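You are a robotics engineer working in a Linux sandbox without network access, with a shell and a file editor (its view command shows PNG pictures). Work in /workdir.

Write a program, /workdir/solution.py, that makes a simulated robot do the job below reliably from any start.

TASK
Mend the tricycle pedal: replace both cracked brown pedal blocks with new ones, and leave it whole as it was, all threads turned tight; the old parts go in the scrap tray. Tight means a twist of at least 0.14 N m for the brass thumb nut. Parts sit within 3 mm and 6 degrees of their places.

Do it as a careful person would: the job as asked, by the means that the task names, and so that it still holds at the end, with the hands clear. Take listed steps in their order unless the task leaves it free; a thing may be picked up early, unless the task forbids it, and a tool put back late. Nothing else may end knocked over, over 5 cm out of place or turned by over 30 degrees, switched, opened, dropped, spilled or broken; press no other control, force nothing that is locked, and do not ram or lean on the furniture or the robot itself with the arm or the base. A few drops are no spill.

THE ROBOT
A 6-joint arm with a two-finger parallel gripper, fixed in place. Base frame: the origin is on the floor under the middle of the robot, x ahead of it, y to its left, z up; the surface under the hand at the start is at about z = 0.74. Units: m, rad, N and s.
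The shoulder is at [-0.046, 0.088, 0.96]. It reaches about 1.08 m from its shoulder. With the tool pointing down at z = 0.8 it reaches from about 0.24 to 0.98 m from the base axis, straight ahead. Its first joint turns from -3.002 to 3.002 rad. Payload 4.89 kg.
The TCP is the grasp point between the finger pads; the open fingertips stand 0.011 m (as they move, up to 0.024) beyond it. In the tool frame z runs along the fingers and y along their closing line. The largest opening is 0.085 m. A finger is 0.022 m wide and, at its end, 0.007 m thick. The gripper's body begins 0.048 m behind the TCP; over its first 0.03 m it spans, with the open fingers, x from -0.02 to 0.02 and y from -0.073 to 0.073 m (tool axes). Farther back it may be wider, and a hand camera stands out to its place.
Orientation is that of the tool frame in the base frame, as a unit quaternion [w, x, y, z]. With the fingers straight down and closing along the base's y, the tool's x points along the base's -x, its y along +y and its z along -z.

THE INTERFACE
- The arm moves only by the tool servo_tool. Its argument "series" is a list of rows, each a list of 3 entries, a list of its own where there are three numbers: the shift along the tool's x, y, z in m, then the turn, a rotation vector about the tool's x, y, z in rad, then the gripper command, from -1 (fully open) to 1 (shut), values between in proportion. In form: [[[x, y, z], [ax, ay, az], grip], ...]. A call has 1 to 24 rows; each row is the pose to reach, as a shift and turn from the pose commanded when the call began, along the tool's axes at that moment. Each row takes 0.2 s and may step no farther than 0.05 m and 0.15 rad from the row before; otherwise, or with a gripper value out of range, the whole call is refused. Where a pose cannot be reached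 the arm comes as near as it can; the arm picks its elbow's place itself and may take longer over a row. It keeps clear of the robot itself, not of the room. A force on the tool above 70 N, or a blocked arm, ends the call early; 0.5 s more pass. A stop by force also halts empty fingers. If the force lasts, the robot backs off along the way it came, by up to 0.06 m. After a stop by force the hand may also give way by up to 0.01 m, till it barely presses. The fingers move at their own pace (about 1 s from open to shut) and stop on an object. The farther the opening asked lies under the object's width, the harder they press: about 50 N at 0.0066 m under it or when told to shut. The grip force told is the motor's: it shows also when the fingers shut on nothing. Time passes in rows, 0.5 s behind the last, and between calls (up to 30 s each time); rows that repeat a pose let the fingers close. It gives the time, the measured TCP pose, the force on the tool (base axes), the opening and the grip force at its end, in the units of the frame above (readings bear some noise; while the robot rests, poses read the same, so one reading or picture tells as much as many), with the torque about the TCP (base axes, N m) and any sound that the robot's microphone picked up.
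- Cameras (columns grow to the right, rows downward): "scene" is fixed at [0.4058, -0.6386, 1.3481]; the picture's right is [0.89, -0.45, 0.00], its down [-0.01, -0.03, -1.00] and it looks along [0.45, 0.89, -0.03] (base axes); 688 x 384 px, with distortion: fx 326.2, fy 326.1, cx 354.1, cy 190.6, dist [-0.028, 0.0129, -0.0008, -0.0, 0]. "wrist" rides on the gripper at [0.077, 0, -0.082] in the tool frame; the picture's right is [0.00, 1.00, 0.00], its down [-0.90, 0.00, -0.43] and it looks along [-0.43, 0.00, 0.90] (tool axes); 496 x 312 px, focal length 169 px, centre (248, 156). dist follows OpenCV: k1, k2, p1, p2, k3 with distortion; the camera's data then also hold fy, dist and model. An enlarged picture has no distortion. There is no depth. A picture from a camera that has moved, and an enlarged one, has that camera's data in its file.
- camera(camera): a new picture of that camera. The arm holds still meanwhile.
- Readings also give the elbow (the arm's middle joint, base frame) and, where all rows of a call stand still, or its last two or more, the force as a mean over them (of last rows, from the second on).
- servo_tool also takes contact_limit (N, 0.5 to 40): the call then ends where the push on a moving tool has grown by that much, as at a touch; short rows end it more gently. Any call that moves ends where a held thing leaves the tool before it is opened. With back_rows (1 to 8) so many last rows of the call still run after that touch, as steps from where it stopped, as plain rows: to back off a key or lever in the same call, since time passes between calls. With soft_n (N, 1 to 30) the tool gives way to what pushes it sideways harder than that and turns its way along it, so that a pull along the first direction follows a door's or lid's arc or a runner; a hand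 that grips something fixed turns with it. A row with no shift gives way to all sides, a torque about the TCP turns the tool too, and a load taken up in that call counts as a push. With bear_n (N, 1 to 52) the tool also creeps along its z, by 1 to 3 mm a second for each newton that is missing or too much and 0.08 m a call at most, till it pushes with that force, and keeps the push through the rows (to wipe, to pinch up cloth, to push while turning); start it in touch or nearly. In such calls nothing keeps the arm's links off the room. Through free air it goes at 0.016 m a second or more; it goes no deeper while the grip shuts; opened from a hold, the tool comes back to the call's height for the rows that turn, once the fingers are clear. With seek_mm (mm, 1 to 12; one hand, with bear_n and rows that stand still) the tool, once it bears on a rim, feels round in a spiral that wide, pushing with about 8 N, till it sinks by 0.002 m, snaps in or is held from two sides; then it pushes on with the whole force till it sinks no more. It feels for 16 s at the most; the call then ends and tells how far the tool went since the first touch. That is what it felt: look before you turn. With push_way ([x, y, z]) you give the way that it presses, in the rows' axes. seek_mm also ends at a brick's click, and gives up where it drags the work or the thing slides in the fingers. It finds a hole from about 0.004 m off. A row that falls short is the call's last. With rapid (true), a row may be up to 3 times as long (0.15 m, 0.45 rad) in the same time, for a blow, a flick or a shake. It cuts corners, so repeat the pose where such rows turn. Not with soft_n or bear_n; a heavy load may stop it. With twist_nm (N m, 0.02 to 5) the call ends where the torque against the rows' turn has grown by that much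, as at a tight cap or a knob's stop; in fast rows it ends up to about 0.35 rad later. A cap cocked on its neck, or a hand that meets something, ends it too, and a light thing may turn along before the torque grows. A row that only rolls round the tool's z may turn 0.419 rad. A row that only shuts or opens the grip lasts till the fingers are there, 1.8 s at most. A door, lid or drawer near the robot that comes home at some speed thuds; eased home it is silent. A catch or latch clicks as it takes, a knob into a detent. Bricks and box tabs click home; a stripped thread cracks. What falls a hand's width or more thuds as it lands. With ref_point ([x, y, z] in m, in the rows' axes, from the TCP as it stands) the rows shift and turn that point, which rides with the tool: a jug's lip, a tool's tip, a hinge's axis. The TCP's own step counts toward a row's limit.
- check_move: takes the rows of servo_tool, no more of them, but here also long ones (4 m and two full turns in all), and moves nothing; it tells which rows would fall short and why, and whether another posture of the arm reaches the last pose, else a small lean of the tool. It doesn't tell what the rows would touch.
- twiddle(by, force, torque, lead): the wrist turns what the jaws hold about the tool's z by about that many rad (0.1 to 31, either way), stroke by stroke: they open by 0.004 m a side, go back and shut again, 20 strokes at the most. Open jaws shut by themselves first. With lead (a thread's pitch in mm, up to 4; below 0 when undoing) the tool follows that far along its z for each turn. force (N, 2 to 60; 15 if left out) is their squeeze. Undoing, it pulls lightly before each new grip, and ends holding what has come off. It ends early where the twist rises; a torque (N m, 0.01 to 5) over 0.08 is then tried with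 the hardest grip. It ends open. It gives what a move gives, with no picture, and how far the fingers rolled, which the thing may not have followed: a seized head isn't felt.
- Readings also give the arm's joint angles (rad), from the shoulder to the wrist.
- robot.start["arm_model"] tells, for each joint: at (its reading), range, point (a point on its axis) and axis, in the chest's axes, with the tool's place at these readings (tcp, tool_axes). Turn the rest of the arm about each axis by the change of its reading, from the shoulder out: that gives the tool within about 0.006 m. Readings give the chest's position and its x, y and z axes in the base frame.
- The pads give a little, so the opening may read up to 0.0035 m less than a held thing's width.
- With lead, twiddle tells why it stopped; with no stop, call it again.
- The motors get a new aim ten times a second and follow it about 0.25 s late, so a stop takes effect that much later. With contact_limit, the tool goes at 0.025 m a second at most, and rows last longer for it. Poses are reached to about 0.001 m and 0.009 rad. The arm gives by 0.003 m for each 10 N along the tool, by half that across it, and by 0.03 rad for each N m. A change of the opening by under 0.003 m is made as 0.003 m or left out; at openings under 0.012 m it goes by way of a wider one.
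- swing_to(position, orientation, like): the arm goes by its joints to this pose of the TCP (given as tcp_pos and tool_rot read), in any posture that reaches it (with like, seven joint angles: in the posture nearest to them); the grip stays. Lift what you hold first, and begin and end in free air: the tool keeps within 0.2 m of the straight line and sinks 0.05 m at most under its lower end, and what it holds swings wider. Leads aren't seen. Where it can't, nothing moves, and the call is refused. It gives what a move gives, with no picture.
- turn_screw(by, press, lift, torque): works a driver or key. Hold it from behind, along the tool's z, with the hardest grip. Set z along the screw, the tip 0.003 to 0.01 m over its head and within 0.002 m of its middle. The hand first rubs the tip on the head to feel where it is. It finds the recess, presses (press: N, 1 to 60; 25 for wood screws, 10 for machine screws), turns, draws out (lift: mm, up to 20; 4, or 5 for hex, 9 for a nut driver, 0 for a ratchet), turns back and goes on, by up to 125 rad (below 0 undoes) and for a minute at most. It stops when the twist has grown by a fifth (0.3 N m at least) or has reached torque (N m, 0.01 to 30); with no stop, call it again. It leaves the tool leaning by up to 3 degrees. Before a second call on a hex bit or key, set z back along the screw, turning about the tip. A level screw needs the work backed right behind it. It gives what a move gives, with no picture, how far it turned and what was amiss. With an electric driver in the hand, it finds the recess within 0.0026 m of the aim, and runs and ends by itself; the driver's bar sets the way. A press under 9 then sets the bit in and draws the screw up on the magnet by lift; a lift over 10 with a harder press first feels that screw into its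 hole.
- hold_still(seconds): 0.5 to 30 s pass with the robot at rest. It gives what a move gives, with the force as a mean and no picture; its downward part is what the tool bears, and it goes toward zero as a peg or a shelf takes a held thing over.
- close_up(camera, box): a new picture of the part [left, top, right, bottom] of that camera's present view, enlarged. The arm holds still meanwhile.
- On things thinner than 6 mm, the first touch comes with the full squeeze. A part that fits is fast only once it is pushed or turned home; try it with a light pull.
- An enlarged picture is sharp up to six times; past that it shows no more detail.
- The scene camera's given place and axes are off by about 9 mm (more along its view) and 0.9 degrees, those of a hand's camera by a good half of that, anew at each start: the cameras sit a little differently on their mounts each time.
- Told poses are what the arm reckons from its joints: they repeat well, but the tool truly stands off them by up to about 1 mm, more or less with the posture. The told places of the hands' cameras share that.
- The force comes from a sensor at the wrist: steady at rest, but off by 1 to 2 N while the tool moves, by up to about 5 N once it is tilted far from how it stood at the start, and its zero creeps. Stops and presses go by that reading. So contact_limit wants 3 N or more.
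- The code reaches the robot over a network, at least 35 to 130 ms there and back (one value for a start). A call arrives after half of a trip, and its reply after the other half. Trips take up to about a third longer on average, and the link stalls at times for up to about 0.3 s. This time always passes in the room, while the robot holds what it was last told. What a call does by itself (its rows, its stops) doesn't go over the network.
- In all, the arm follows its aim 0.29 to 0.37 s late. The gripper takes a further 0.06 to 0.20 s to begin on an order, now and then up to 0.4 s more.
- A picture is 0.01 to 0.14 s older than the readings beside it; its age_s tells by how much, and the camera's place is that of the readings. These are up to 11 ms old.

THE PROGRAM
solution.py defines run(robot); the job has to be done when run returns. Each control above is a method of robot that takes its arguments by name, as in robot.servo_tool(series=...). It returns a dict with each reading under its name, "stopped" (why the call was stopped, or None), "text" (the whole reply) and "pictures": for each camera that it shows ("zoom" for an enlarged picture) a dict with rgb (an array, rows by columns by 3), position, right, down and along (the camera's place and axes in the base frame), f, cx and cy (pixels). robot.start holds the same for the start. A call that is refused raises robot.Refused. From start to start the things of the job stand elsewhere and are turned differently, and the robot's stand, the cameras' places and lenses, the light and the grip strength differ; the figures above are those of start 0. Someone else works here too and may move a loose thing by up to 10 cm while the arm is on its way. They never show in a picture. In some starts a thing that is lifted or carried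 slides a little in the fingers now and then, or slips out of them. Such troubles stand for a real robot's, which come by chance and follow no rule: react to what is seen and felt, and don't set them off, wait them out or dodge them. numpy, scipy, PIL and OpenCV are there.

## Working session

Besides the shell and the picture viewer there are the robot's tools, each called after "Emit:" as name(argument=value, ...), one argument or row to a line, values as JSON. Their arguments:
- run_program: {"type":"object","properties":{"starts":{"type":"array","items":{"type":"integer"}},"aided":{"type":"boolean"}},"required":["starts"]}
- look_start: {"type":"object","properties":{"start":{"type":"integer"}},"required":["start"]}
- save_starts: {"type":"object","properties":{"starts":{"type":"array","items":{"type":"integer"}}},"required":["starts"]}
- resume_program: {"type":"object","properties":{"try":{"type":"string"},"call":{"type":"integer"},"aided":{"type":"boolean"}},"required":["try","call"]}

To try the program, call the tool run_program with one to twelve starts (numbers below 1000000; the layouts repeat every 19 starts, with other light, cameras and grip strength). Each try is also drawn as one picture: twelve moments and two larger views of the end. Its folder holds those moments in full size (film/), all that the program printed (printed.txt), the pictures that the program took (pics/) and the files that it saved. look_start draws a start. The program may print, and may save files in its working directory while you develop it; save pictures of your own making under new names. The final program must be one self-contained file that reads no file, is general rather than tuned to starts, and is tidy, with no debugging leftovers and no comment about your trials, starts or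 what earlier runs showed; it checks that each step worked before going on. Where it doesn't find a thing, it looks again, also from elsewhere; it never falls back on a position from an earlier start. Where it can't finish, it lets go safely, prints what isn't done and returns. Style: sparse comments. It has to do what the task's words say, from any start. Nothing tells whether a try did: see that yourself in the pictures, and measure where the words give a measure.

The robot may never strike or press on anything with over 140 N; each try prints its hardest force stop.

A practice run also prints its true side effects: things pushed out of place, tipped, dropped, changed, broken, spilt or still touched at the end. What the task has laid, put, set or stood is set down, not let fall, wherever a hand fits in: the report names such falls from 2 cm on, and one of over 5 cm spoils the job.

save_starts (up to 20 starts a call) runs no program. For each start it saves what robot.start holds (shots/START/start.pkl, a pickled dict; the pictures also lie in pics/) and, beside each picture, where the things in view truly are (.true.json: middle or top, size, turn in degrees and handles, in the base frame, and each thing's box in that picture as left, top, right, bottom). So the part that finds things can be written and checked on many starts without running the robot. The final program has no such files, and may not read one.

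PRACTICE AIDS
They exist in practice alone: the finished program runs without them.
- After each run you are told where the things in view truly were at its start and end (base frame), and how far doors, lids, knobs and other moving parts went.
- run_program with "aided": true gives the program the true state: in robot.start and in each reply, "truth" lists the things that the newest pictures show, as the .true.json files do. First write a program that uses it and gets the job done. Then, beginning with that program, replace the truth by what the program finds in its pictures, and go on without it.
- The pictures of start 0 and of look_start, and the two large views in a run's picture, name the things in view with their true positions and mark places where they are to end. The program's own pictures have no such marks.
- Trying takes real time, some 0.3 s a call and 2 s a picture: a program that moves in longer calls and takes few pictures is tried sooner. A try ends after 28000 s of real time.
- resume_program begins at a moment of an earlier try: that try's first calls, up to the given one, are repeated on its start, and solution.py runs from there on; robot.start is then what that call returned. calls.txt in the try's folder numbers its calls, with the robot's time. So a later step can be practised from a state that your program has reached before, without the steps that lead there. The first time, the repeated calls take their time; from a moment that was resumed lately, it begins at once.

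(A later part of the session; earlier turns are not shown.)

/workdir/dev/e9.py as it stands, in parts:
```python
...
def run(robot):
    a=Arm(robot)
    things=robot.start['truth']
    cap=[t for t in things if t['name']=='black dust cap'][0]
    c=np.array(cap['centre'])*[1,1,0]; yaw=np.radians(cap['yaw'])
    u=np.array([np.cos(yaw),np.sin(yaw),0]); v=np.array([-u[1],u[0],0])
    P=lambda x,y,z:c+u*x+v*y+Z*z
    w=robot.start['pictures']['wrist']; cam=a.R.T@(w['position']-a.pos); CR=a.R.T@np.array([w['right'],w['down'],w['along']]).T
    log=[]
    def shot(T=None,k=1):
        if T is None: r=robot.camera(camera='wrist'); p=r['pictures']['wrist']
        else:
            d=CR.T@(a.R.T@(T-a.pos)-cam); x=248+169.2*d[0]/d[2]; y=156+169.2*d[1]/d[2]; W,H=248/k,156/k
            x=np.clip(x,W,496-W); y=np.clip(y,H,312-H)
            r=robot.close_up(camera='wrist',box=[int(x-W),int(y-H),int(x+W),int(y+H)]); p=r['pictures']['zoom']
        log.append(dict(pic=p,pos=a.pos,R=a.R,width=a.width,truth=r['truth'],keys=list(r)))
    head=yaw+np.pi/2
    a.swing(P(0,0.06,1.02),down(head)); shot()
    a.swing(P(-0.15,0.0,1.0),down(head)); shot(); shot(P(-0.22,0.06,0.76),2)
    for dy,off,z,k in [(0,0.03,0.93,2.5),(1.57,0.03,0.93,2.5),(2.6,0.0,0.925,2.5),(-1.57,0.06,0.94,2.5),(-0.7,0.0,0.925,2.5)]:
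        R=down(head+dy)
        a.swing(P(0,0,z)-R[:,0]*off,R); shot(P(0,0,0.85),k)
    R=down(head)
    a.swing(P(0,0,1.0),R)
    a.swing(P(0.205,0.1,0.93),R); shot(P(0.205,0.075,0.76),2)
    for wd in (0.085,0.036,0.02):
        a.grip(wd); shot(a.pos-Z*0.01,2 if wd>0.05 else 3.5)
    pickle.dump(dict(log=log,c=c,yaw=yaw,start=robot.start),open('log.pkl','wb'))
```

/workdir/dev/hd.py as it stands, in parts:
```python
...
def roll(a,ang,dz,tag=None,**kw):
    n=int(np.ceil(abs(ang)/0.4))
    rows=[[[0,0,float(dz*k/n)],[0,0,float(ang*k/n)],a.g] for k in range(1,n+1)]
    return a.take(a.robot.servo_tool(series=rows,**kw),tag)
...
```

View /workdir/dev/m.png

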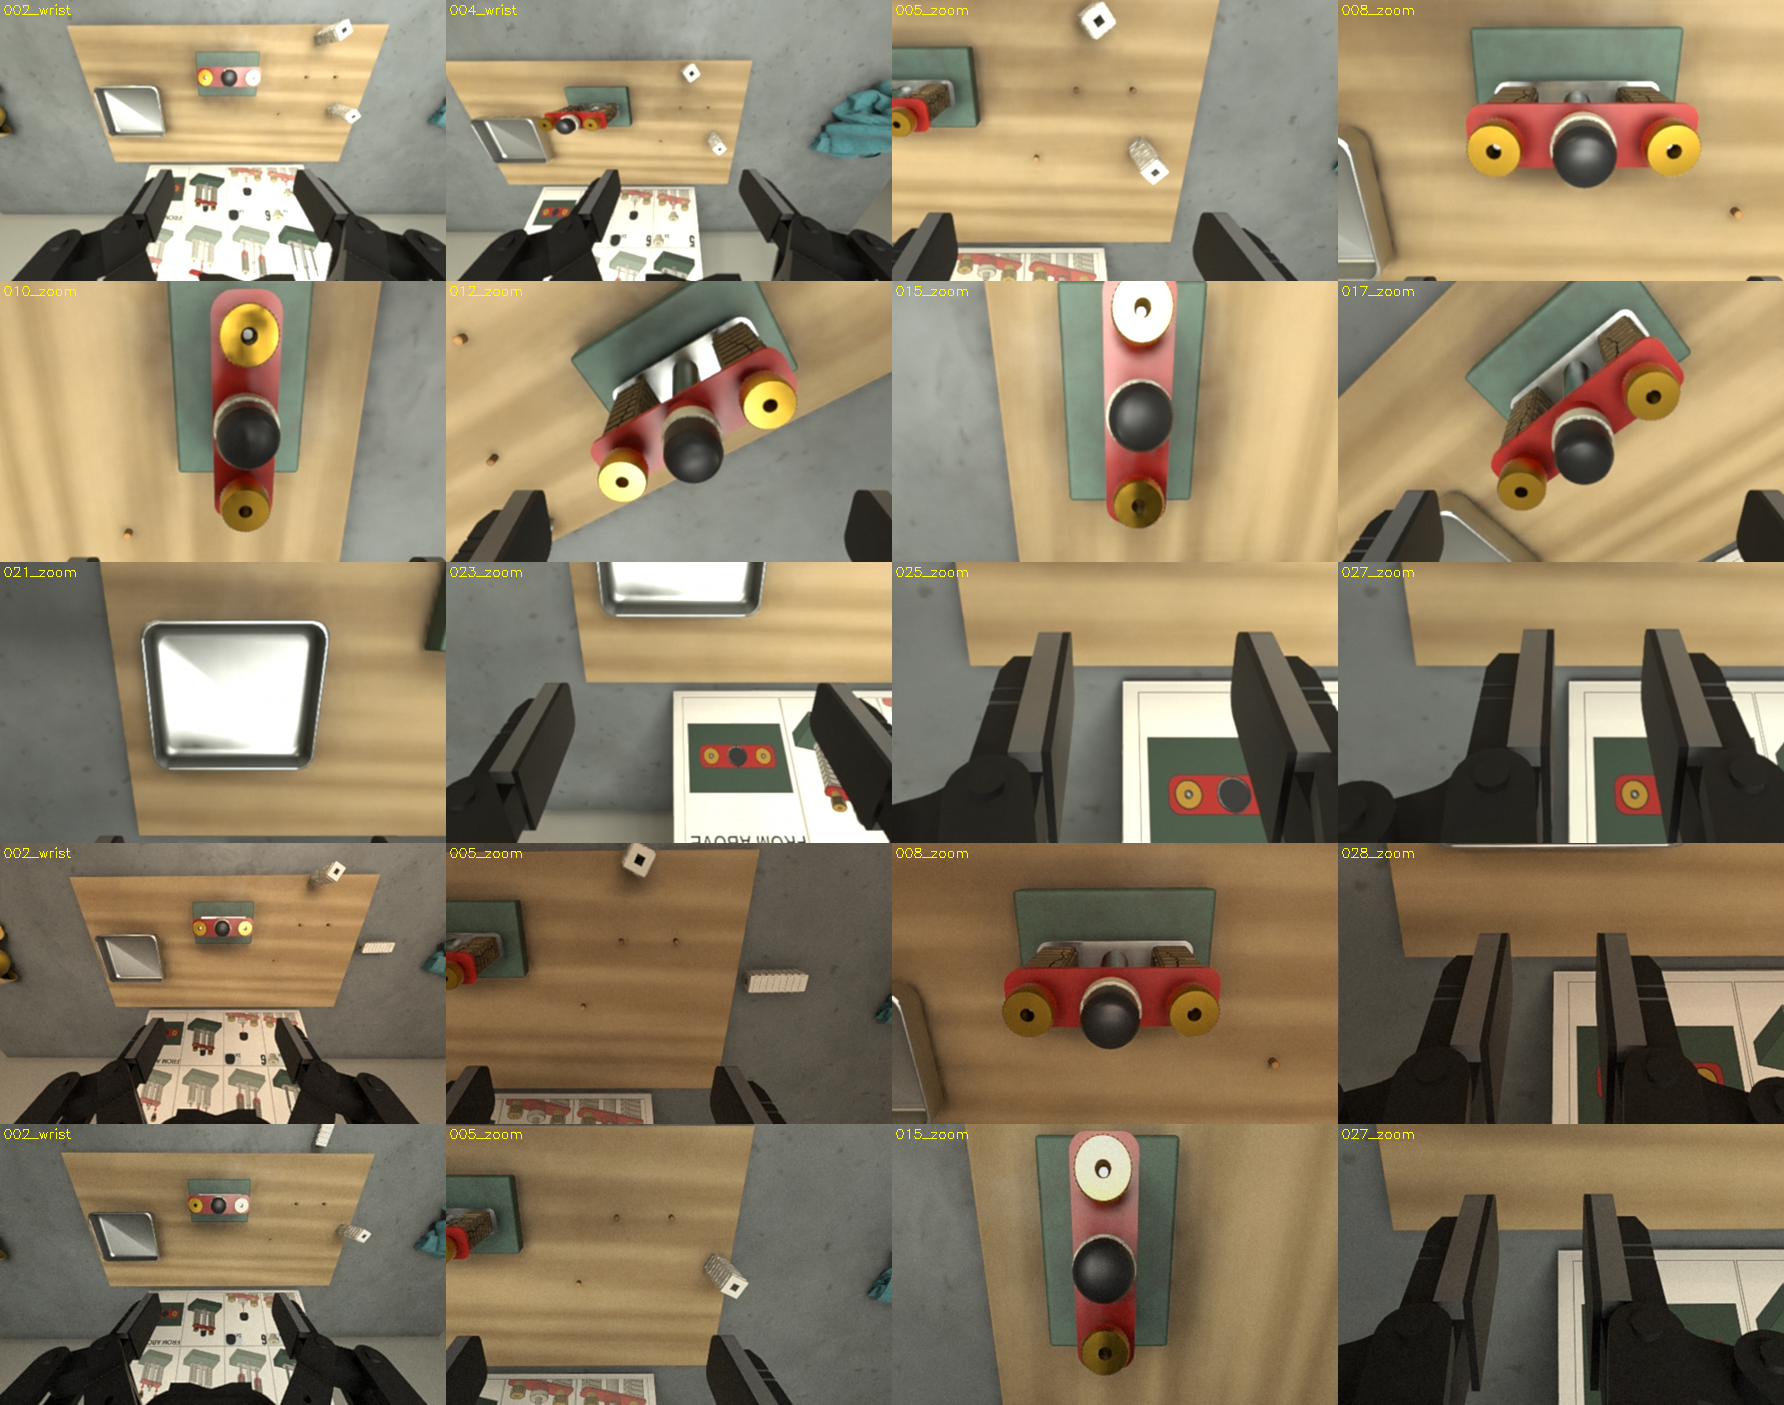

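```bash
cd /workdir; mkdir -p src; cat > src/a_geom.py <<'E'
"""Mends the tricycle pedal: strips it, swaps both blocks and builds it up again."""
import itertools

import cv2
import numpy as np
from scipy import ndimage
from scipy.spatial import ConvexHull
from scipy.spatial.transform import Rotation

MM = 0.001
X, Y, Z = np.eye(3)


# ---------------------------------------------------------------- poses

def unit(v):
    return v / np.linalg.norm(v)


def rot(vector):
    return Rotation.from_rotvec(vector).as_matrix()


def rotvec(R):
    return Rotation.from_matrix(R).as_rotvec()


def pose(p=(0, 0, 0), R=np.eye(3)):
    T = np.eye(4)
    T[:3, :3], T[:3, 3] = R, p
    return T


def inv(T):
    return pose(-T[:3, :3].T @ T[:3, 3], T[:3, :3].T)


def apply(T, points):
    return np.asarray(points, float) @ T[:3, :3].T + T[:3, 3]


def shifted(T, by):
    return pose(by) @ T


def nudged(T, step):
    """T shifted by step[:3] and turned about its own origin by step[3:], in base axes."""
    return pose(T[:3, 3] + step[:3], rot(step[3:]) @ T[:3, :3])


def bearing(v):
    return float(np.arctan2(v[1], v[0]))


def wrap(angle, period=2 * np.pi):
    return (angle + period / 2) % period - period / 2


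def angle_between(a, b):
    return float(np.arccos(np.clip(unit(a) @ unit(b), -1, 1)))


def apart(a, b):
    return float(np.linalg.norm(np.asarray(a)[:2] - np.asarray(b)[:2]))


def facing(heading, lean=0.0):
    """Fingers down, the camera looking toward the heading; lean tips the fingers that way too."""
    return rot(Z * heading) @ np.diag([-1.0, 1.0, -1.0]) @ rot(-Y * lean)


# ---------------------------------------------------------------- shapes

def circle(radius, n=32):
    a = np.arange(n) * 2 * np.pi / n
    return radius * np.c_[np.cos(a), np.sin(a)]


def oblong(length, width, corner=0.0):
    a = np.linspace(0, np.pi / 2, 7 if corner else 1)
    arcs = []
    for k, sign in enumerate([(1, 1), (-1, 1), (-1, -1), (1, -1)]):
        middle = np.multiply(sign, (length / 2 - corner, width / 2 - corner))
        arcs.append(middle + corner * np.c_[np.cos(a + k * np.pi / 2), np.sin(a + k * np.pi / 2)])
    return np.vstack(arcs)


def loop(outline, z, x=0.0):
    return np.c_[outline + (x, 0), np.full(len(outline), z)] * MM


def prism(outline, low, high, x=0.0):
    return np.vstack([loop(outline, low, x), loop(outline, high, x)])


def lathe(*profile):
    return np.vstack([loop(circle(radius), z) for radius, z in profile])


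def box(xs, ys, zs):
    return np.array(list(itertools.product(xs, ys, zs))) * MM


class Shape:
    """Convex pieces, plus marks (a loop and the normal of its face), with points along all edges."""

    def __init__(self, pieces, marks=(), spacing=1.5 * MM):
        self.pieces = list(pieces)
        self.corners = np.vstack(self.pieces)
        self.planes, edges = [], []
        for corners in self.pieces:
            hull = ConvexHull(corners)
            self.planes.append(np.unique(hull.equations.round(7), axis=0))
            normals = hull.equations[:, :3]
            for face, k in np.ndindex(len(normals), 3):
                other = hull.neighbors[face, k]
                bend = normals[face] @ normals[other]
                if face < other and bend < 0.9999:
                    a, b = corners[np.delete(hull.simplices[face], k)]
                    edges.append((a, b, normals[face], normals[other], bend < 0.5))
        for line, normal in marks:
            edges += [(a, b, normal, normal, True) for a, b in zip(line, np.roll(line, 1, axis=0))]
        rows = []
        for a, b, first, second, sharp in edges:
            length = np.linalg.norm(b - a)
            n = max(1, round(length / spacing))
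            rows += [np.r_[a + (b - a) * (k + 0.5) / n, (b - a) / length, first, second, sharp,
                           length / n / spacing] for k in range(n)]
        rows = np.array(rows)
        self.points, self.along, self.first, self.second = np.split(rows[:, :12], 4, axis=1)
        self.sharp, self.share = rows[:, 12] > 0, rows[:, 13]

    def hides(self, points, eye):
        """Which points the shape covers as seen from the eye, all in its own frame."""
        hidden = np.zeros(len(points), bool)
        for planes in self.planes:
            start = points @ planes[:, :3].T + planes[:, 3] + 0.1 * MM
            end = planes[:, :3] @ eye + planes[:, 3] + 0.1 * MM
            with np.errstate(divide="ignore", invalid="ignore"):
                crossing = start / (start - end)
            enter = np.where(start > 0, np.where(end > 0, np.inf, crossing), 0).max(axis=1)
            leave = np.where((start <= 0) & (end > 0), crossing, 1).min(axis=1)
            hidden |= enter < leave
        return hidden

    def depth(self, points):
        """Roughly how far points lie outside the shape (below 0: inside), in its own frame."""
        return np.min([(points @ p[:, :3].T + p[:, 3]).max(axis=1) for p in self.planes], axis=0)
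E
cat > src/c_view.py <<'E'


# ---------------------------------------------------------------- pictures

class View:
    """One picture. Its camera stands at the told pose times the mount's measured error."""

    def __init__(self, picture, mount=np.eye(4), screens=()):
        left, _, right = np.linalg.svd(np.column_stack([picture[k] for k in ("right", "down", "along")]))
        self.told = pose(picture["position"], left @ right)
        self.eye = self.told @ mount
        self.f = picture["f"]
        self.middle = np.array([picture["cx"], picture["cy"]]) - 0.5
        self.rgb = cv2.GaussianBlur(np.asarray(picture["rgb"], np.float32), (0, 0), 0.8)
        self.size = np.array(self.rgb.shape[1::-1])
        self.screens = list(screens)

    def project(self, points):
        local = apply(inv(self.eye), points)
        return self.middle + self.f * local[..., :2] / np.maximum(local[..., 2:], 0.01)

    def on_level(self, pixels, z):
        flat = (np.asarray(pixels, float) - self.middle) / self.f
        rays = np.concatenate([flat, np.ones_like(flat[..., :1])], axis=-1) @ self.eye[:3, :3].T
        return self.eye[:3, 3] + rays * (z - self.eye[2, 3]) / np.minimum(rays[..., 2:], -0.05)

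    def inside(self, pixels, margin=2):
        return np.all((pixels >= margin) & (pixels <= self.size - 1 - margin), axis=-1)

    def pixels_per_metre(self, point):
        return self.f / max(apply(inv(self.eye), point)[2], 0.01)

    def sample(self, pixels, image=None):
        grid = pixels.astype(np.float32)
        return cv2.remap(self.rgb if image is None else image, grid[..., 0], grid[..., 1],
                         cv2.INTER_LINEAR, borderMode=cv2.BORDER_REPLICATE)

    def mask(self, shape, T):
        out = np.zeros(self.rgb.shape[:2], np.uint8)
        for corners in shape.pieces:
            pixels = np.clip(self.project(apply(T, corners)), -4000, 4000)
            cv2.fillConvexPoly(out, cv2.convexHull((pixels * 8).round().astype(np.int32)), 1, shift=3)
        return out > 0

    def edges(self, shape, T, screens=()):
        """The shape's edge points in sight: places, pixels, normals in the picture and weights."""
        eye = apply(inv(T), self.eye[:3, 3])
        sight = eye - shape.points
        first, second = (shape.first * sight).sum(1) > 0, (shape.second * sight).sum(1) > 0
        keep = np.flatnonzero((first != second) | (shape.sharp & first))
        keep = keep[~shape.hides(shape.points[keep], eye)]
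        keep = keep[self.inside(self.project(apply(T, shape.points[keep])))]
        for other, place in [*self.screens, *screens]:
            back = inv(place)
            keep = keep[~other.hides(apply(back @ T, shape.points[keep]), apply(back, self.eye[:3, 3]))]
        points = apply(T, shape.points[keep])
        pixels = self.project(points)
        step = self.project(points + 1e-4 * shape.along[keep] @ T[:3, :3].T) - pixels
        length = np.linalg.norm(step, axis=1) + 1e-12
        across = step[:, ::-1] * (1, -1) / length[:, None]
        foreshortening = length / max(np.percentile(length, 80), 1e-12) if len(keep) else length
        return points, pixels, across, shape.share[keep] * np.minimum(foreshortening, 1)

    def contrast(self, pixels, across, offsets):
        """The colour step across the edge, at offsets (pixels) along its normal."""
        spots = pixels[:, None] + across[:, None] * offsets[None, :, None]
        step = self.sample(spots + across[:, None]) - self.sample(spots - across[:, None])
        return np.linalg.norm(step, axis=2)

    def measure(self, shape, T, reach, screens=()):
        """How far (m) the picture's edges lie from the shape's, and how a shift changes that."""
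        points, pixels, across, weight = self.edges(shape, T, screens)
        if len(points) < 4:
            return np.zeros((0, 3)), np.zeros(0), np.zeros((0, 3)), np.zeros(0)
        scale = self.pixels_per_metre(points.mean(0))
        span = max(1.5, reach * scale)
        offsets = np.arange(-np.ceil(span) - 1, np.ceil(span) + 1.1, 0.5)
        step = self.contrast(pixels, across, offsets)
        peak = np.zeros_like(step, bool)
        peak[:, 1:-1] = (step[:, 1:-1] >= step[:, :-2]) & (step[:, 1:-1] > step[:, 2:])
        merit = peak * step / (step + 25) * np.exp(-0.5 * (offsets / span) ** 2)
        row, best = np.arange(len(step)), np.clip(merit.argmax(1), 1, len(offsets) - 2)
        low, mid, high = (step[row, best + k] for k in (-1, 0, 1))
        miss = offsets[best] + 0.25 * np.clip((high - low) / np.maximum(2 * mid - low - high, 1e-6), -1, 1)
        weight = weight * peak[row, best] * mid ** 2 / (mid ** 2 + 15 ** 2)
        slope = np.stack([((self.project(points + 1e-4 * axis) - pixels) * across).sum(1) for axis in (X, Y, Z)], 1)
        return points, miss / scale, slope / (1e-4 * scale), weight

    def support(self, shape, T, screens=()):
        """The share of the shape's edges that the picture shows where they belong."""
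        points, pixels, across, weight = self.edges(shape, T, screens)
        if len(points) < 8:
            return 0.0
        offsets = np.arange(-4, 4.1, 0.5)
        step = self.contrast(pixels, across, offsets)
        near = np.abs(offsets) <= np.clip(0.5 * MM * self.pixels_per_metre(points.mean(0)), 1, 2)
        here = step[:, near].max(1)
        found = here ** 2 / (here ** 2 + 12 ** 2) * np.clip(here / (step.max(1) + 1e-6), 0, 1) ** 2
        return float(found @ weight / weight.sum())

    def align(self, shape, T, reach, screens=()):
        """Slides the shape's outline over the picture; gives the best pose at that height and its merit."""
        points, pixels, across, weight = self.edges(shape, T, screens)
        if len(points) < 8:
            return T, 0.0
        middle = points.mean(0)
        span = reach * self.pixels_per_metre(middle)
        stride = max(1.0, span / 14)
        soft = cv2.GaussianBlur(self.rgb, (0, 0), stride * 0.7)
        line = np.arange(-span, span + 0.01, stride)
        slides = np.stack(np.meshgrid(line, line), -1).reshape(-1, 2)
        few = slice(None, None, max(1, len(points) // 250))
        spots, side = pixels[few, None] + slides, across[few, None] * stride
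        step = np.linalg.norm(self.sample(spots + side, soft) - self.sample(spots - side, soft), axis=2)
        merit = weight[few] @ (step / (step + 20)) / weight[few].sum()
        target = self.on_level(self.project(middle) + slides[merit.argmax()], middle[2])
        return shifted(T, target - middle), float(merit.max())


FLAT = np.eye(6)[[0, 1, 5]]
LEVEL = np.eye(6)[[0, 1, 2, 5]]
FREE = np.eye(6)


def robust_step(jacobian, miss, weight, noise, stiffness):
    step = np.zeros(jacobian.shape[1])
    for _ in range(4):
        w = weight / (1 + ((miss - jacobian @ step) / noise) ** 2) ** 2
        step = np.linalg.solve(jacobian.T @ (jacobian * w[:, None]) + np.diag(stiffness), jacobian.T @ (w * miss))
    return step


def twist_rows(points, slope, origin):
    return np.c_[slope, np.cross(points - origin, slope)]


def fit(views, shape, T, freedom=FLAT, reach=2 * MM, screens=(), rounds=7):
    """Refines a pose along the rows of freedom (shift and turn, base axes) till the edges agree."""
    stiffness = freedom ** 2 @ np.r_[[0.05] * 3, [2e-5] * 3]
    for span in np.geomspace(reach, 0.5 * MM, rounds):
        points, miss, slope, weight = map(np.concatenate, zip(*(v.measure(shape, T, span, screens) for v in views)))
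        if len(miss) < 8:
            break
        jacobian = twist_rows(points, slope, T[:3, 3]) @ freedom.T
        T = nudged(T, robust_step(jacobian, miss, weight, 0.7 * span, stiffness) @ freedom)
    return T


def calibrate(views, shape, T, mount, reach=3 * MM):
    """Finds the camera's mounting error together with the pose of a shape seen from many sides."""
    stiffness = np.r_[[0.01] * 3, 1e-5, [0.01] * 3, [1e-5] * 3]
    for span in np.geomspace(reach, 0.5 * MM, 10):
        jacobians, misses, weights = [], [], []
        for view in views:
            view.eye = view.told @ mount
            points, miss, slope, weight = view.measure(shape, T, span)
            own = twist_rows(apply(inv(view.eye), points), slope @ view.eye[:3, :3], 0)
            jacobians.append(np.c_[twist_rows(points, slope, T[:3, 3]) @ LEVEL.T, -own])
            misses.append(miss)
            weights.append(weight)
        step = robust_step(np.vstack(jacobians), np.concatenate(misses), np.concatenate(weights), 0.7 * span, stiffness)
        T, mount = nudged(T, step[:4] @ LEVEL), mount @ pose(step[4:7], rot(step[7:]))
    for view in views:
        view.eye = view.told @ mount
    return T, mount
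E
cat > dev/lib.py <<'E'
import glob, pickle, json, sys
import numpy as np
np.set_printoptions(precision=4,suppress=True,linewidth=170)
def load(*names):
    g={}
    src=''.join(open(f).read() for f in sorted(glob.glob('/workdir/src/*.py')) if not names or f.split('/')[-1][0] in names)
    exec(compile(src,'sol','exec'),g); return g
def draw(view,items,scale=2,screens=()):
    import cv2
    im=cv2.resize(view.rgb[:,:,::-1].clip(0,255).astype(np.uint8),None,fx=scale,fy=scale,interpolation=cv2.INTER_CUBIC)
    for k,(sh,T) in enumerate(items):
        _,px,_,_=view.edges(sh,T,screens)
        for p in px: cv2.circle(im,tuple(((p+0.5)*scale*8-4).astype(int).tolist()),7,[(255,255,0),(255,0,255),(0,255,0)][k%3],-1,cv2.LINE_AA,3)
    return im
def grid(ims,w,out='/workdir/dev/m.png'):
    import cv2
    H=max(i.shape[0] for i in ims); W=max(i.shape[1] for i in ims); L=[]
    for i in ims:
        c=np.zeros((H,W,3),np.uint8); c[:i.shape[0],:i.shape[1]]=i; L.append(c)
    while len(L)%w: L.append(np.zeros_like(L[0]))
    cv2.imwrite(out,np.vstack([np.hstack(L[i:i+w]) for i in range(0,len(L),w)]))
def picfile(p):
    import cv2
    d=json.load(open(p[:-4]+'.json')); d['rgb']=cv2.imread(p)[:,:,::-1].copy(); return d
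E
cat > dev/t1.py <<'E'
from lib import *
globals().update(load('a','c'))
def pedal():
    pcs=[prism(oblong(120,80),0,20),prism(oblong(90,26,6),36,39),prism(oblong(90,26,6),103,106),prism(circle(11),106,116),prism(circle(12),116,123),
         lathe((11,123),(11,132),(9.5,136),(6,138.3),(2,139))]
    marks=[]
    for x in (-32,32):
        pcs+=[prism(oblong(22,22),39,103,x),prism(circle(7),106,114,x),prism(circle(10),114,126,x)]
        marks+=[(loop(circle(3,16),126,x),Z)]
    return Shape(pcs,marks)
S=pedal(); ims=[]
for s in (3,7,14):
    d=pickle.load(open(f'/workdir/runs/014_start{s}/log.pkl','rb'))
    for l in d['log'][3:5]: print(l['R'].T@(l['pic']['position']-l['pos']),l['R'].T@l['pic']['along'])
    V=[View(l['pic']) for l in d['log'][3:8]]
    T0=pose(d['c']+Z*0.749,rot(Z*d['yaw']))
    # per view pose, then the mount
    A=[];b=[]
    Ts=[]
    for v in V:
        T,m=v.align(S,T0,0.02); T=fit([v],S,T,LEVEL,0.004,rounds=10); Ts.append(T)
        print(((T-T0)[:3,3]*1000).round(1),round(m,2),round(v.support(S,T),2))
        A.append(np.c_[np.eye(3),-v.eye[:3,:3]]); b.append(T[:3,3])
    A.append(np.c_[np.zeros((3,3)),0.01*np.eye(3)]); b.append(np.zeros(3))
    x=np.linalg.lstsq(np.vstack(A),np.concatenate(b),rcond=None)[0]
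    T,M=calibrate(V,S,pose(x[:3],T0[:3,:3]),pose(x[3:]))
    print(s,'T',(T-T0)[:3,3]*1000,np.degrees(rotvec(T[:3,:3]@T0[:3,:3].T)),'M',M[:3,3]*1000,np.degrees(rotvec(M[:3,:3])),[round(v.support(S,T),2) for v in V])
    for v in V: print('   ',(fit([v],S,T,LEVEL)-T)[:3,3]*1000)
    ims+=[draw(V[0],[(S,T)]),draw(V[2],[(S,T)])]
grid(ims[2:],2)
E
cd dev; time python3 t1.py
```

```text
[ 0.0766 -0.0004 -0.0822] [-0.4302 -0.0005  0.9027]
[ 0.0772  0.0001 -0.082 ] [-0.4306 -0.0018  0.9026]
[ 5.3  2.  -0.2] 0.64 0.65
[-1.4  4.8 -0.6] 0.63 0.64
[-4.1  1.   1.5] 0.67 0.57
[ 1.9 -4.3 -1. ] 0.65 0.67
[ 4.5 -1.3  1.7] 0.65 0.6
3 T [  0.4663   0.2646 -32.2283] [0.    0.    0.038] M [  3.18   -16.2016  29.4967] [ 0.7112 -0.4182  0.0065] [0.71, 0.68, 0.6, 0.72, 0.69]
    [-0.0774 -0.1222  0.7005]
    [ 0.0037 -0.0223  0.5164]
    [0.183  0.0684 0.068 ]
    [-0.2688  0.2718  1.1271]
    [ 0.1574  0.037  -0.6607]
[ 0.0766  0.0004 -0.0819] [-0.4313  0.0003  0.9022]
[ 0.0767 -0.0002 -0.0821] [-0.4304 -0.      0.9026]
[-9.   2.9  6.5] 0.68 0.7
[-2.  -8.7  6.8] 0.64 0.72
[ 6.1 -6.7  4.7] 0.66 0.63
[1.8 9.6 8.6] 0.58 0.7
[-5.1  7.8  5.8] 0.66 0.67
7 T [ 0.3272  0.1795 20.1135] [ 0.      0.     -0.2226] M [-7.1793 11.7932 -8.113 ] [ 0.6361 -0.2867  0.2469] [0.7, 0.7, 0.64, 0.72, 0.72]
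    [ 0.0322 -0.2141  1.442 ]
    [ 0.0178 -0.0829  0.53  ]
    [0.4651 0.1179 0.4768]
    [-0.1415  0.002   0.8162]
    [-0.0211 -0.0866 -0.2757]
[ 0.0771 -0.     -0.0818] [-0.4306 -0.0012  0.9025]
[ 0.0767  0.0002 -0.082 ] [-0.4308  0.0014  0.9024]
[ 4.1 -4.3 -0.6] 0.64 0.69
[4.8 3.1 0.7] 0.63 0.65
[-0.5  5.4 -0.8] 0.7 0.63
[-4.1 -3.5 -1.2] 0.66 0.64
[ 0.7 -5.2 -1.1] 0.67 0.69
14 T [  0.26    -0.0268 -29.4816] [ 0.      0.     -0.2117] M [  4.9813 -11.3673  27.6576] [0.3209 0.1282 0.2409] [0.7, 0.68, 0.64, 0.7, 0.7]
    [ 0.1805 -0.0327 -0.2958]
    [ 0.1074 -0.2018  0.9799]
    [0.4922 0.3409 0.7157]
    [-0.0234 -0.0029  0.7204]
    [ 0.1923  0.101  -1.2436]
real	0m6.407s
user	0m9.226s
sys	0m0.273s
```

View /workdir/dev/m.png

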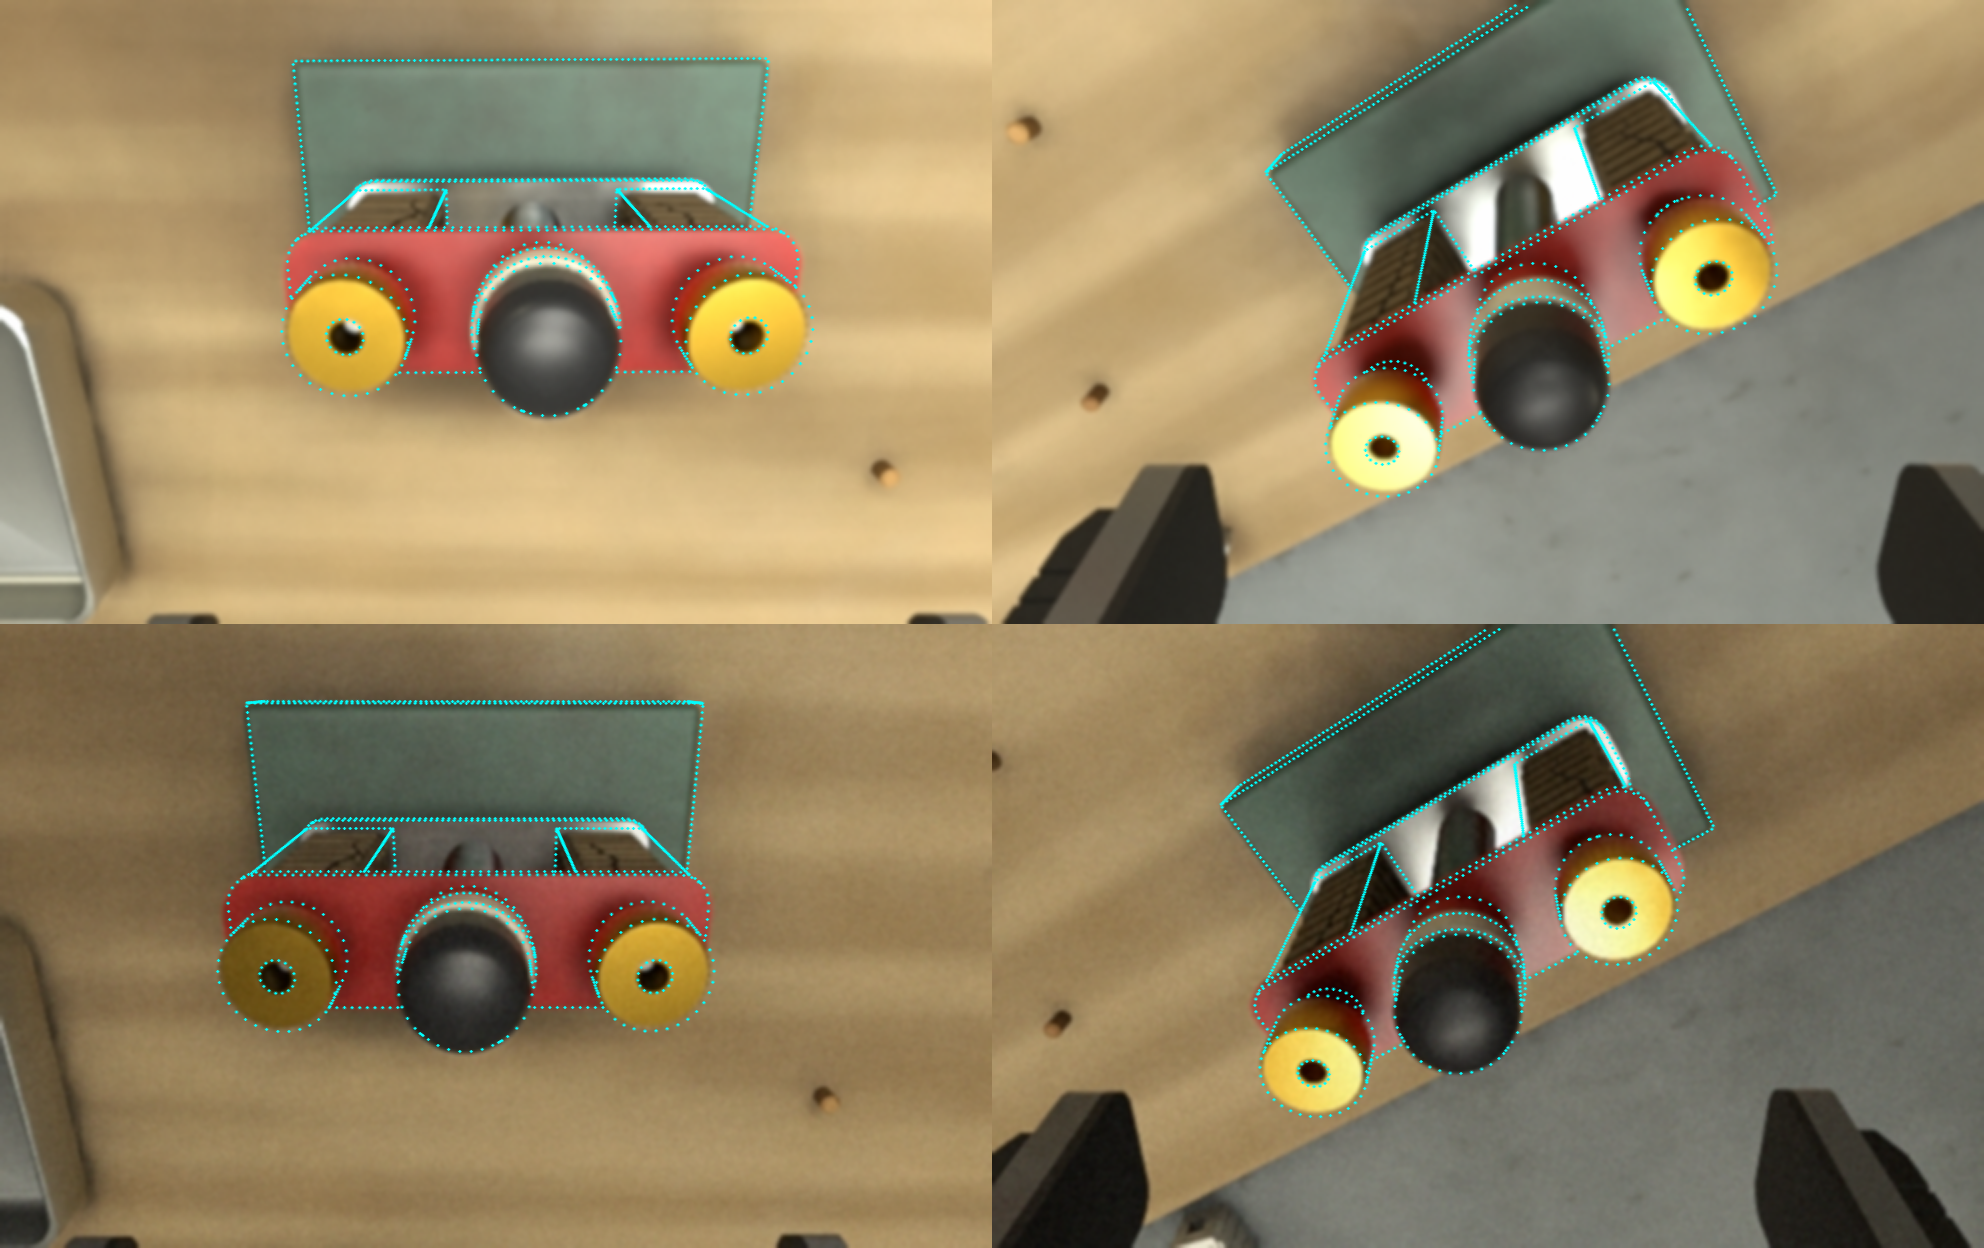

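```bash
cd /workdir/dev; cat > t2.py <<'E'
from lib import *
globals().update(load('a','c'))
al=unit(np.array([-0.43,0,0.9025])); 
for s in (7,14):
    d=pickle.load(open(f'/workdir/runs/014_start{s}/log.pkl','rb'))
    c=d['c'];yaw=d['yaw'];u=np.array([np.cos(yaw),np.sin(yaw),0]);v=np.cross(Z,u);head=yaw+np.pi/2
    P=lambda x,y,z:c+u*x+v*y+Z*z
    cmd=[pose(P(0,.06,1.02),facing(head))]+[pose(P(-.15,0,1.),facing(head))]*2
    for dy,off,z,k in [(0,0.03,0.93,2.5),(1.57,0.03,0.93,2.5),(2.6,0.0,0.925,2.5),(-1.57,0.06,0.94,2.5),(-0.7,0.0,0.925,2.5)]:
        R=facing(head+dy); cmd.append(pose(P(0,0,z)-R[:,0]*off,R))
    cmd+=[pose(P(.205,.1,.93),facing(head))]*4
    for l,C in zip(d['log'],cmd):
        V=View(l['pic']); D=inv(C)@V.told
        print((inv(C)@pose(l['pos'],l['R']))[:3,3]*1000,rotvec(C[:3,:3].T@l['R'])*1000,'cam',D[:3,3]*1000,(rotvec(D[:3,:3].T@np.c_[Y,np.cross(al,Y),al])*1000).round(1))
print(l['keys'])
E
python3 t2.py
```

```text
[-0.3162 -0.3536 -0.3   ] [-0.7655  1.848   1.3552] cam [ 76.3342  -0.2121 -82.1   ] [-1.2  1.5 -2.1]
[-0.4243 -1.0833 -0.1   ] [1.848  0.7655 1.3552] cam [ 76.4382  -0.5883 -81.9   ] [ 0.4  1.5 -2.3]
[-0.4243 -1.0833 -0.1   ] [1.848  0.7655 1.3552] cam [ 76.4382  -0.5883 -81.9   ] [ 0.4  1.5 -2.3]
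[-0.4056  0.      0.1   ] [1.848  0.7655 1.3552] cam [ 76.1741   0.6364 -81.9   ] [ 0.5  2.  -2.2]
[0.019  0.4481 0.4   ] [ 1.847  -0.7659 -0.3037] cam [ 76.8108   0.387  -81.6   ] [ 1.1  1.6 -0.5]
[0.1217 0.3394 0.1   ] [ 2.4704 -3.7254 -0.6893] cam [ 77.3207   0.2731 -81.6   ] [ 3.5  2.  -0.4]
[-0.0334  0.0229  0.    ] [-1.8476  0.7645  1.289 ] cam [ 77.1825   0.2258 -82.1   ] [-1.8 -0.1 -4. ]
[ 0.074   0.3074 -0.2   ] [ 3.9965  0.1707 -2.633 ] cam [ 76.8981   0.9625 -82.    ] [0.1 3.1 1.6]
[-0.1263  0.929  -0.7   ] [ 1.8473  0.7652 -0.4926] cam [ 76.4533   1.2825 -82.6   ] [-0.8  0.7  0.8]
[-0.3385 -0.1317 -0.5   ] [ 1.8473  0.7652 -0.4926] cam [ 76.0291   0.1512 -82.5   ] [-1.2  0.6  0.3]
[-0.3385 -0.1317 -0.5   ] [ 1.8473  0.7652 -0.4926] cam [ 76.0998   0.2219 -82.5   ] [-1.2  0.6  0.3]
[-0.3385 -0.1317 -0.5   ] [ 1.8473  0.7652 -0.4926] cam [ 76.0998   0.2219 -82.5   ] [-1.2  0.6  0.3]
[-0.4576  0.0707  0.    ] [-2.6115  1.0817 -2.3391] cam [ 76.617   -0.2121 -81.8   ] [-1.9 -2.5 -0.5]
[0.6364 1.1087 0.    ] [ 0.7652 -1.8473 -0.4926] cam [ 77.9232   0.7552 -81.8   ] [ 1.1 -0.6  0.6]
[0.6364 1.1087 0.    ] [ 0.7652 -1.8473 -0.4926] cam [ 77.7817   0.4723 -81.9   ] [ 1.  -1.5  0.1]
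[-0.1935 -0.495  -0.4   ] [-1.8473 -0.7652 -0.4926] cam [ 76.9519  -0.7071 -82.1   ] [ 1.3 -0.7 -0.5]
[-0.1229 -0.1174  0.1   ] [ 1.8463 -0.7656  1.5427] cam [ 76.6694   0.3871 -81.8   ] [ 1.5  0.9 -0.7]
[-0.1699 -0.1453 -0.3   ] [ 2.7159 -5.7146 -2.9191] cam [ 77.102   -0.0905 -81.8   ] [ 5.  -0.3  2. ]
[ 0.0376 -0.3306 -0.4   ] [0.7645 1.8476 1.289 ] cam [ 76.5469  -0.6939 -82.3   ] [-1.2  2.7  1.2]
[ 0.5238 -0.2563  0.1   ] [ 1.9129  2.0836 -2.633 ] cam [ 77.3079  -0.3072 -81.7   ] [-2.1  2.   2.4]
[0.2979 1.3532 0.    ] [-1.0821 -2.6125 -0.4926] cam [ 77.7968   1.0704 -81.6   ] [ 0.8 -1.5  0.8]
[-0.1263 -0.061   0.1   ] [-1.0821 -2.6125 -0.4926] cam [ 77.0897  -0.4852 -81.8   ] [ 0.9 -1.8  0.6]
[-0.1263 -0.061   0.1   ] [-1.0821 -2.6125 -0.4926] cam [ 77.019   -0.5559 -81.8   ] [ 1.  -1.8  0.6]
[-0.1263 -0.061   0.1   ] [-1.0821 -2.6125 -0.4926] cam [ 77.0897  -0.4852 -81.8   ] [ 1.  -1.8  0.6]
['stopped', 'text', '3.47 times; it has an f, cx and cy of its own', 'truth', 'pictures']
```

```bash
cd /workdir/dev; ls ../runs/010_start4/pics/*zoom.png; cat > t3.py <<'E'
from lib import *
globals().update(load('a','c'))
import copy
G=dict(bh=20,lp0=36,pc=6,col=11,fl=12,capr=11,capz=131,c1=9.5,c1z=136,c2=6,c2z=138.3,neck=7,neckz=114,head=10,ch=0.8,hole=2.7,
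 tube=7.5,tubez=103,sp=4,spz=132,spc=0.7,rod=2.5,rodz=117,sq=7,sqz=102,ph=3.3,colh=8,bhole=4.3,bl=21,blh=8,shank=7.8)
def build(g,what):
    pcs=[prism(oblong(120,80),0,g['bh']),prism(oblong(90,26,g['pc']),g['lp0'],39),prism(circle(g['tube']),39,g['tubez']),
         lathe((g['sp'],g['tubez']),(g['sp'],g['spz']-g['spc']),(g['sp']-g['spc'],g['spz']))]; marks=[]
    for x in (-32,32):
        pcs+=[prism(oblong(g['sq'],g['sq']),39,g['sqz'],x),prism(circle(g['rod'],16),g['sqz'],g['rodz'],x)]
        if 'b' in what or ('l' in what and x<0):
            pcs+=[prism(oblong(g['bl'],g['bl']),39,103,x)]; marks+=[(loop(oblong(g['blh'],g['blh']),103,x),Z)]
        if 'n' in what:
            pcs+=[prism(circle(g['neck']),106,g['neckz'],x),lathe((g['head'],g['neckz']),(g['head'],126-g['ch']),(g['head']-g['ch'],126))+[x*MM,0,0]]
            marks+=[(loop(circle(g['hole'],16),126,x),Z)]
        if 'p' in what: marks+=[(loop(circle(g['ph'],16),106,x),Z)]
    if 'p' in what:
        pcs+=[prism(oblong(90,26,g['pc']),103,106),prism(circle(g['col']),106,116)]; marks+=[(loop(circle(g['colh']),116),Z)]
    if 's' in what: pcs+=[prism(circle(g['fl']),116,123)]
    if 'c' in what: pcs+=[lathe((g['capr'],123),(g['capr'],g['capz']),(g['c1'],g['c1z']),(g['c2'],g['c2z']),(2,139))]
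    return Shape(pcs,marks)
R='/workdir/runs/'
sets=[('bnpsc','003_start4/pics/008'),('bnpsc','003_start4/pics/012'),('bnpsc','004_start4/pics/008'),('bnpsc','004_start4/pics/010'),('bnpsc','005_start4/pics/018'),
('bnp','006_start4/pics/073'),('bp','009_start4/pics/232'),('b','009_start4/pics/252')]
V=[View(picfile(R+p+'_zoom.png')) for w,p in sets]
T0=pose([0.615,0.35,0.749],rot(-Z*np.pi/2))
S=build(G,'bnpsc')
T,M=calibrate(V[:5],S,T0,np.eye(4),0.004); T,M=calibrate(V[:5],S,T,M,0.002)
print((T-T0)[:3,3]*1000,M[:3,3]*1000,np.degrees(rotvec(M[:3,:3])))
for v in V: v.eye=v.told@M
Ts=[fit([v],build(G,w),T,FREE,0.002) for v,(w,p) in zip(V,sets)]
for t in Ts: print((t-T)[:3,3]*1000)
pickle.dump((M,Ts),open('m4.pkl','wb'))
ims=[draw(V[k],[(build(G,sets[k][0]),Ts[k])],2) for k in (2,5,6,7)]
grid(ims,2)
E
python3 t3.py
```

```text
../runs/010_start4/pics/294_zoom.png
../runs/010_start4/pics/305_zoom.png
../runs/010_start4/pics/317_zoom.png
../runs/010_start4/pics/327_zoom.png
[-0.6819 -0.1242 -1.1169] [ 2.7821 -1.9911 -1.1263] [ 0.4991 -0.2494 -0.0942]
[-1.1803  1.5874  0.854 ]
[ 0.7373  1.1333 -0.3555]
[-0.2736 -0.0923 -0.0763]
[-2.6334  0.2812  0.2129]
[0.3533 0.6226 1.328 ]
[-1.1021  1.4382  1.2668]
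[1.2043 1.8367 3.4551]
[0.6257 0.8772 0.225 ]
```

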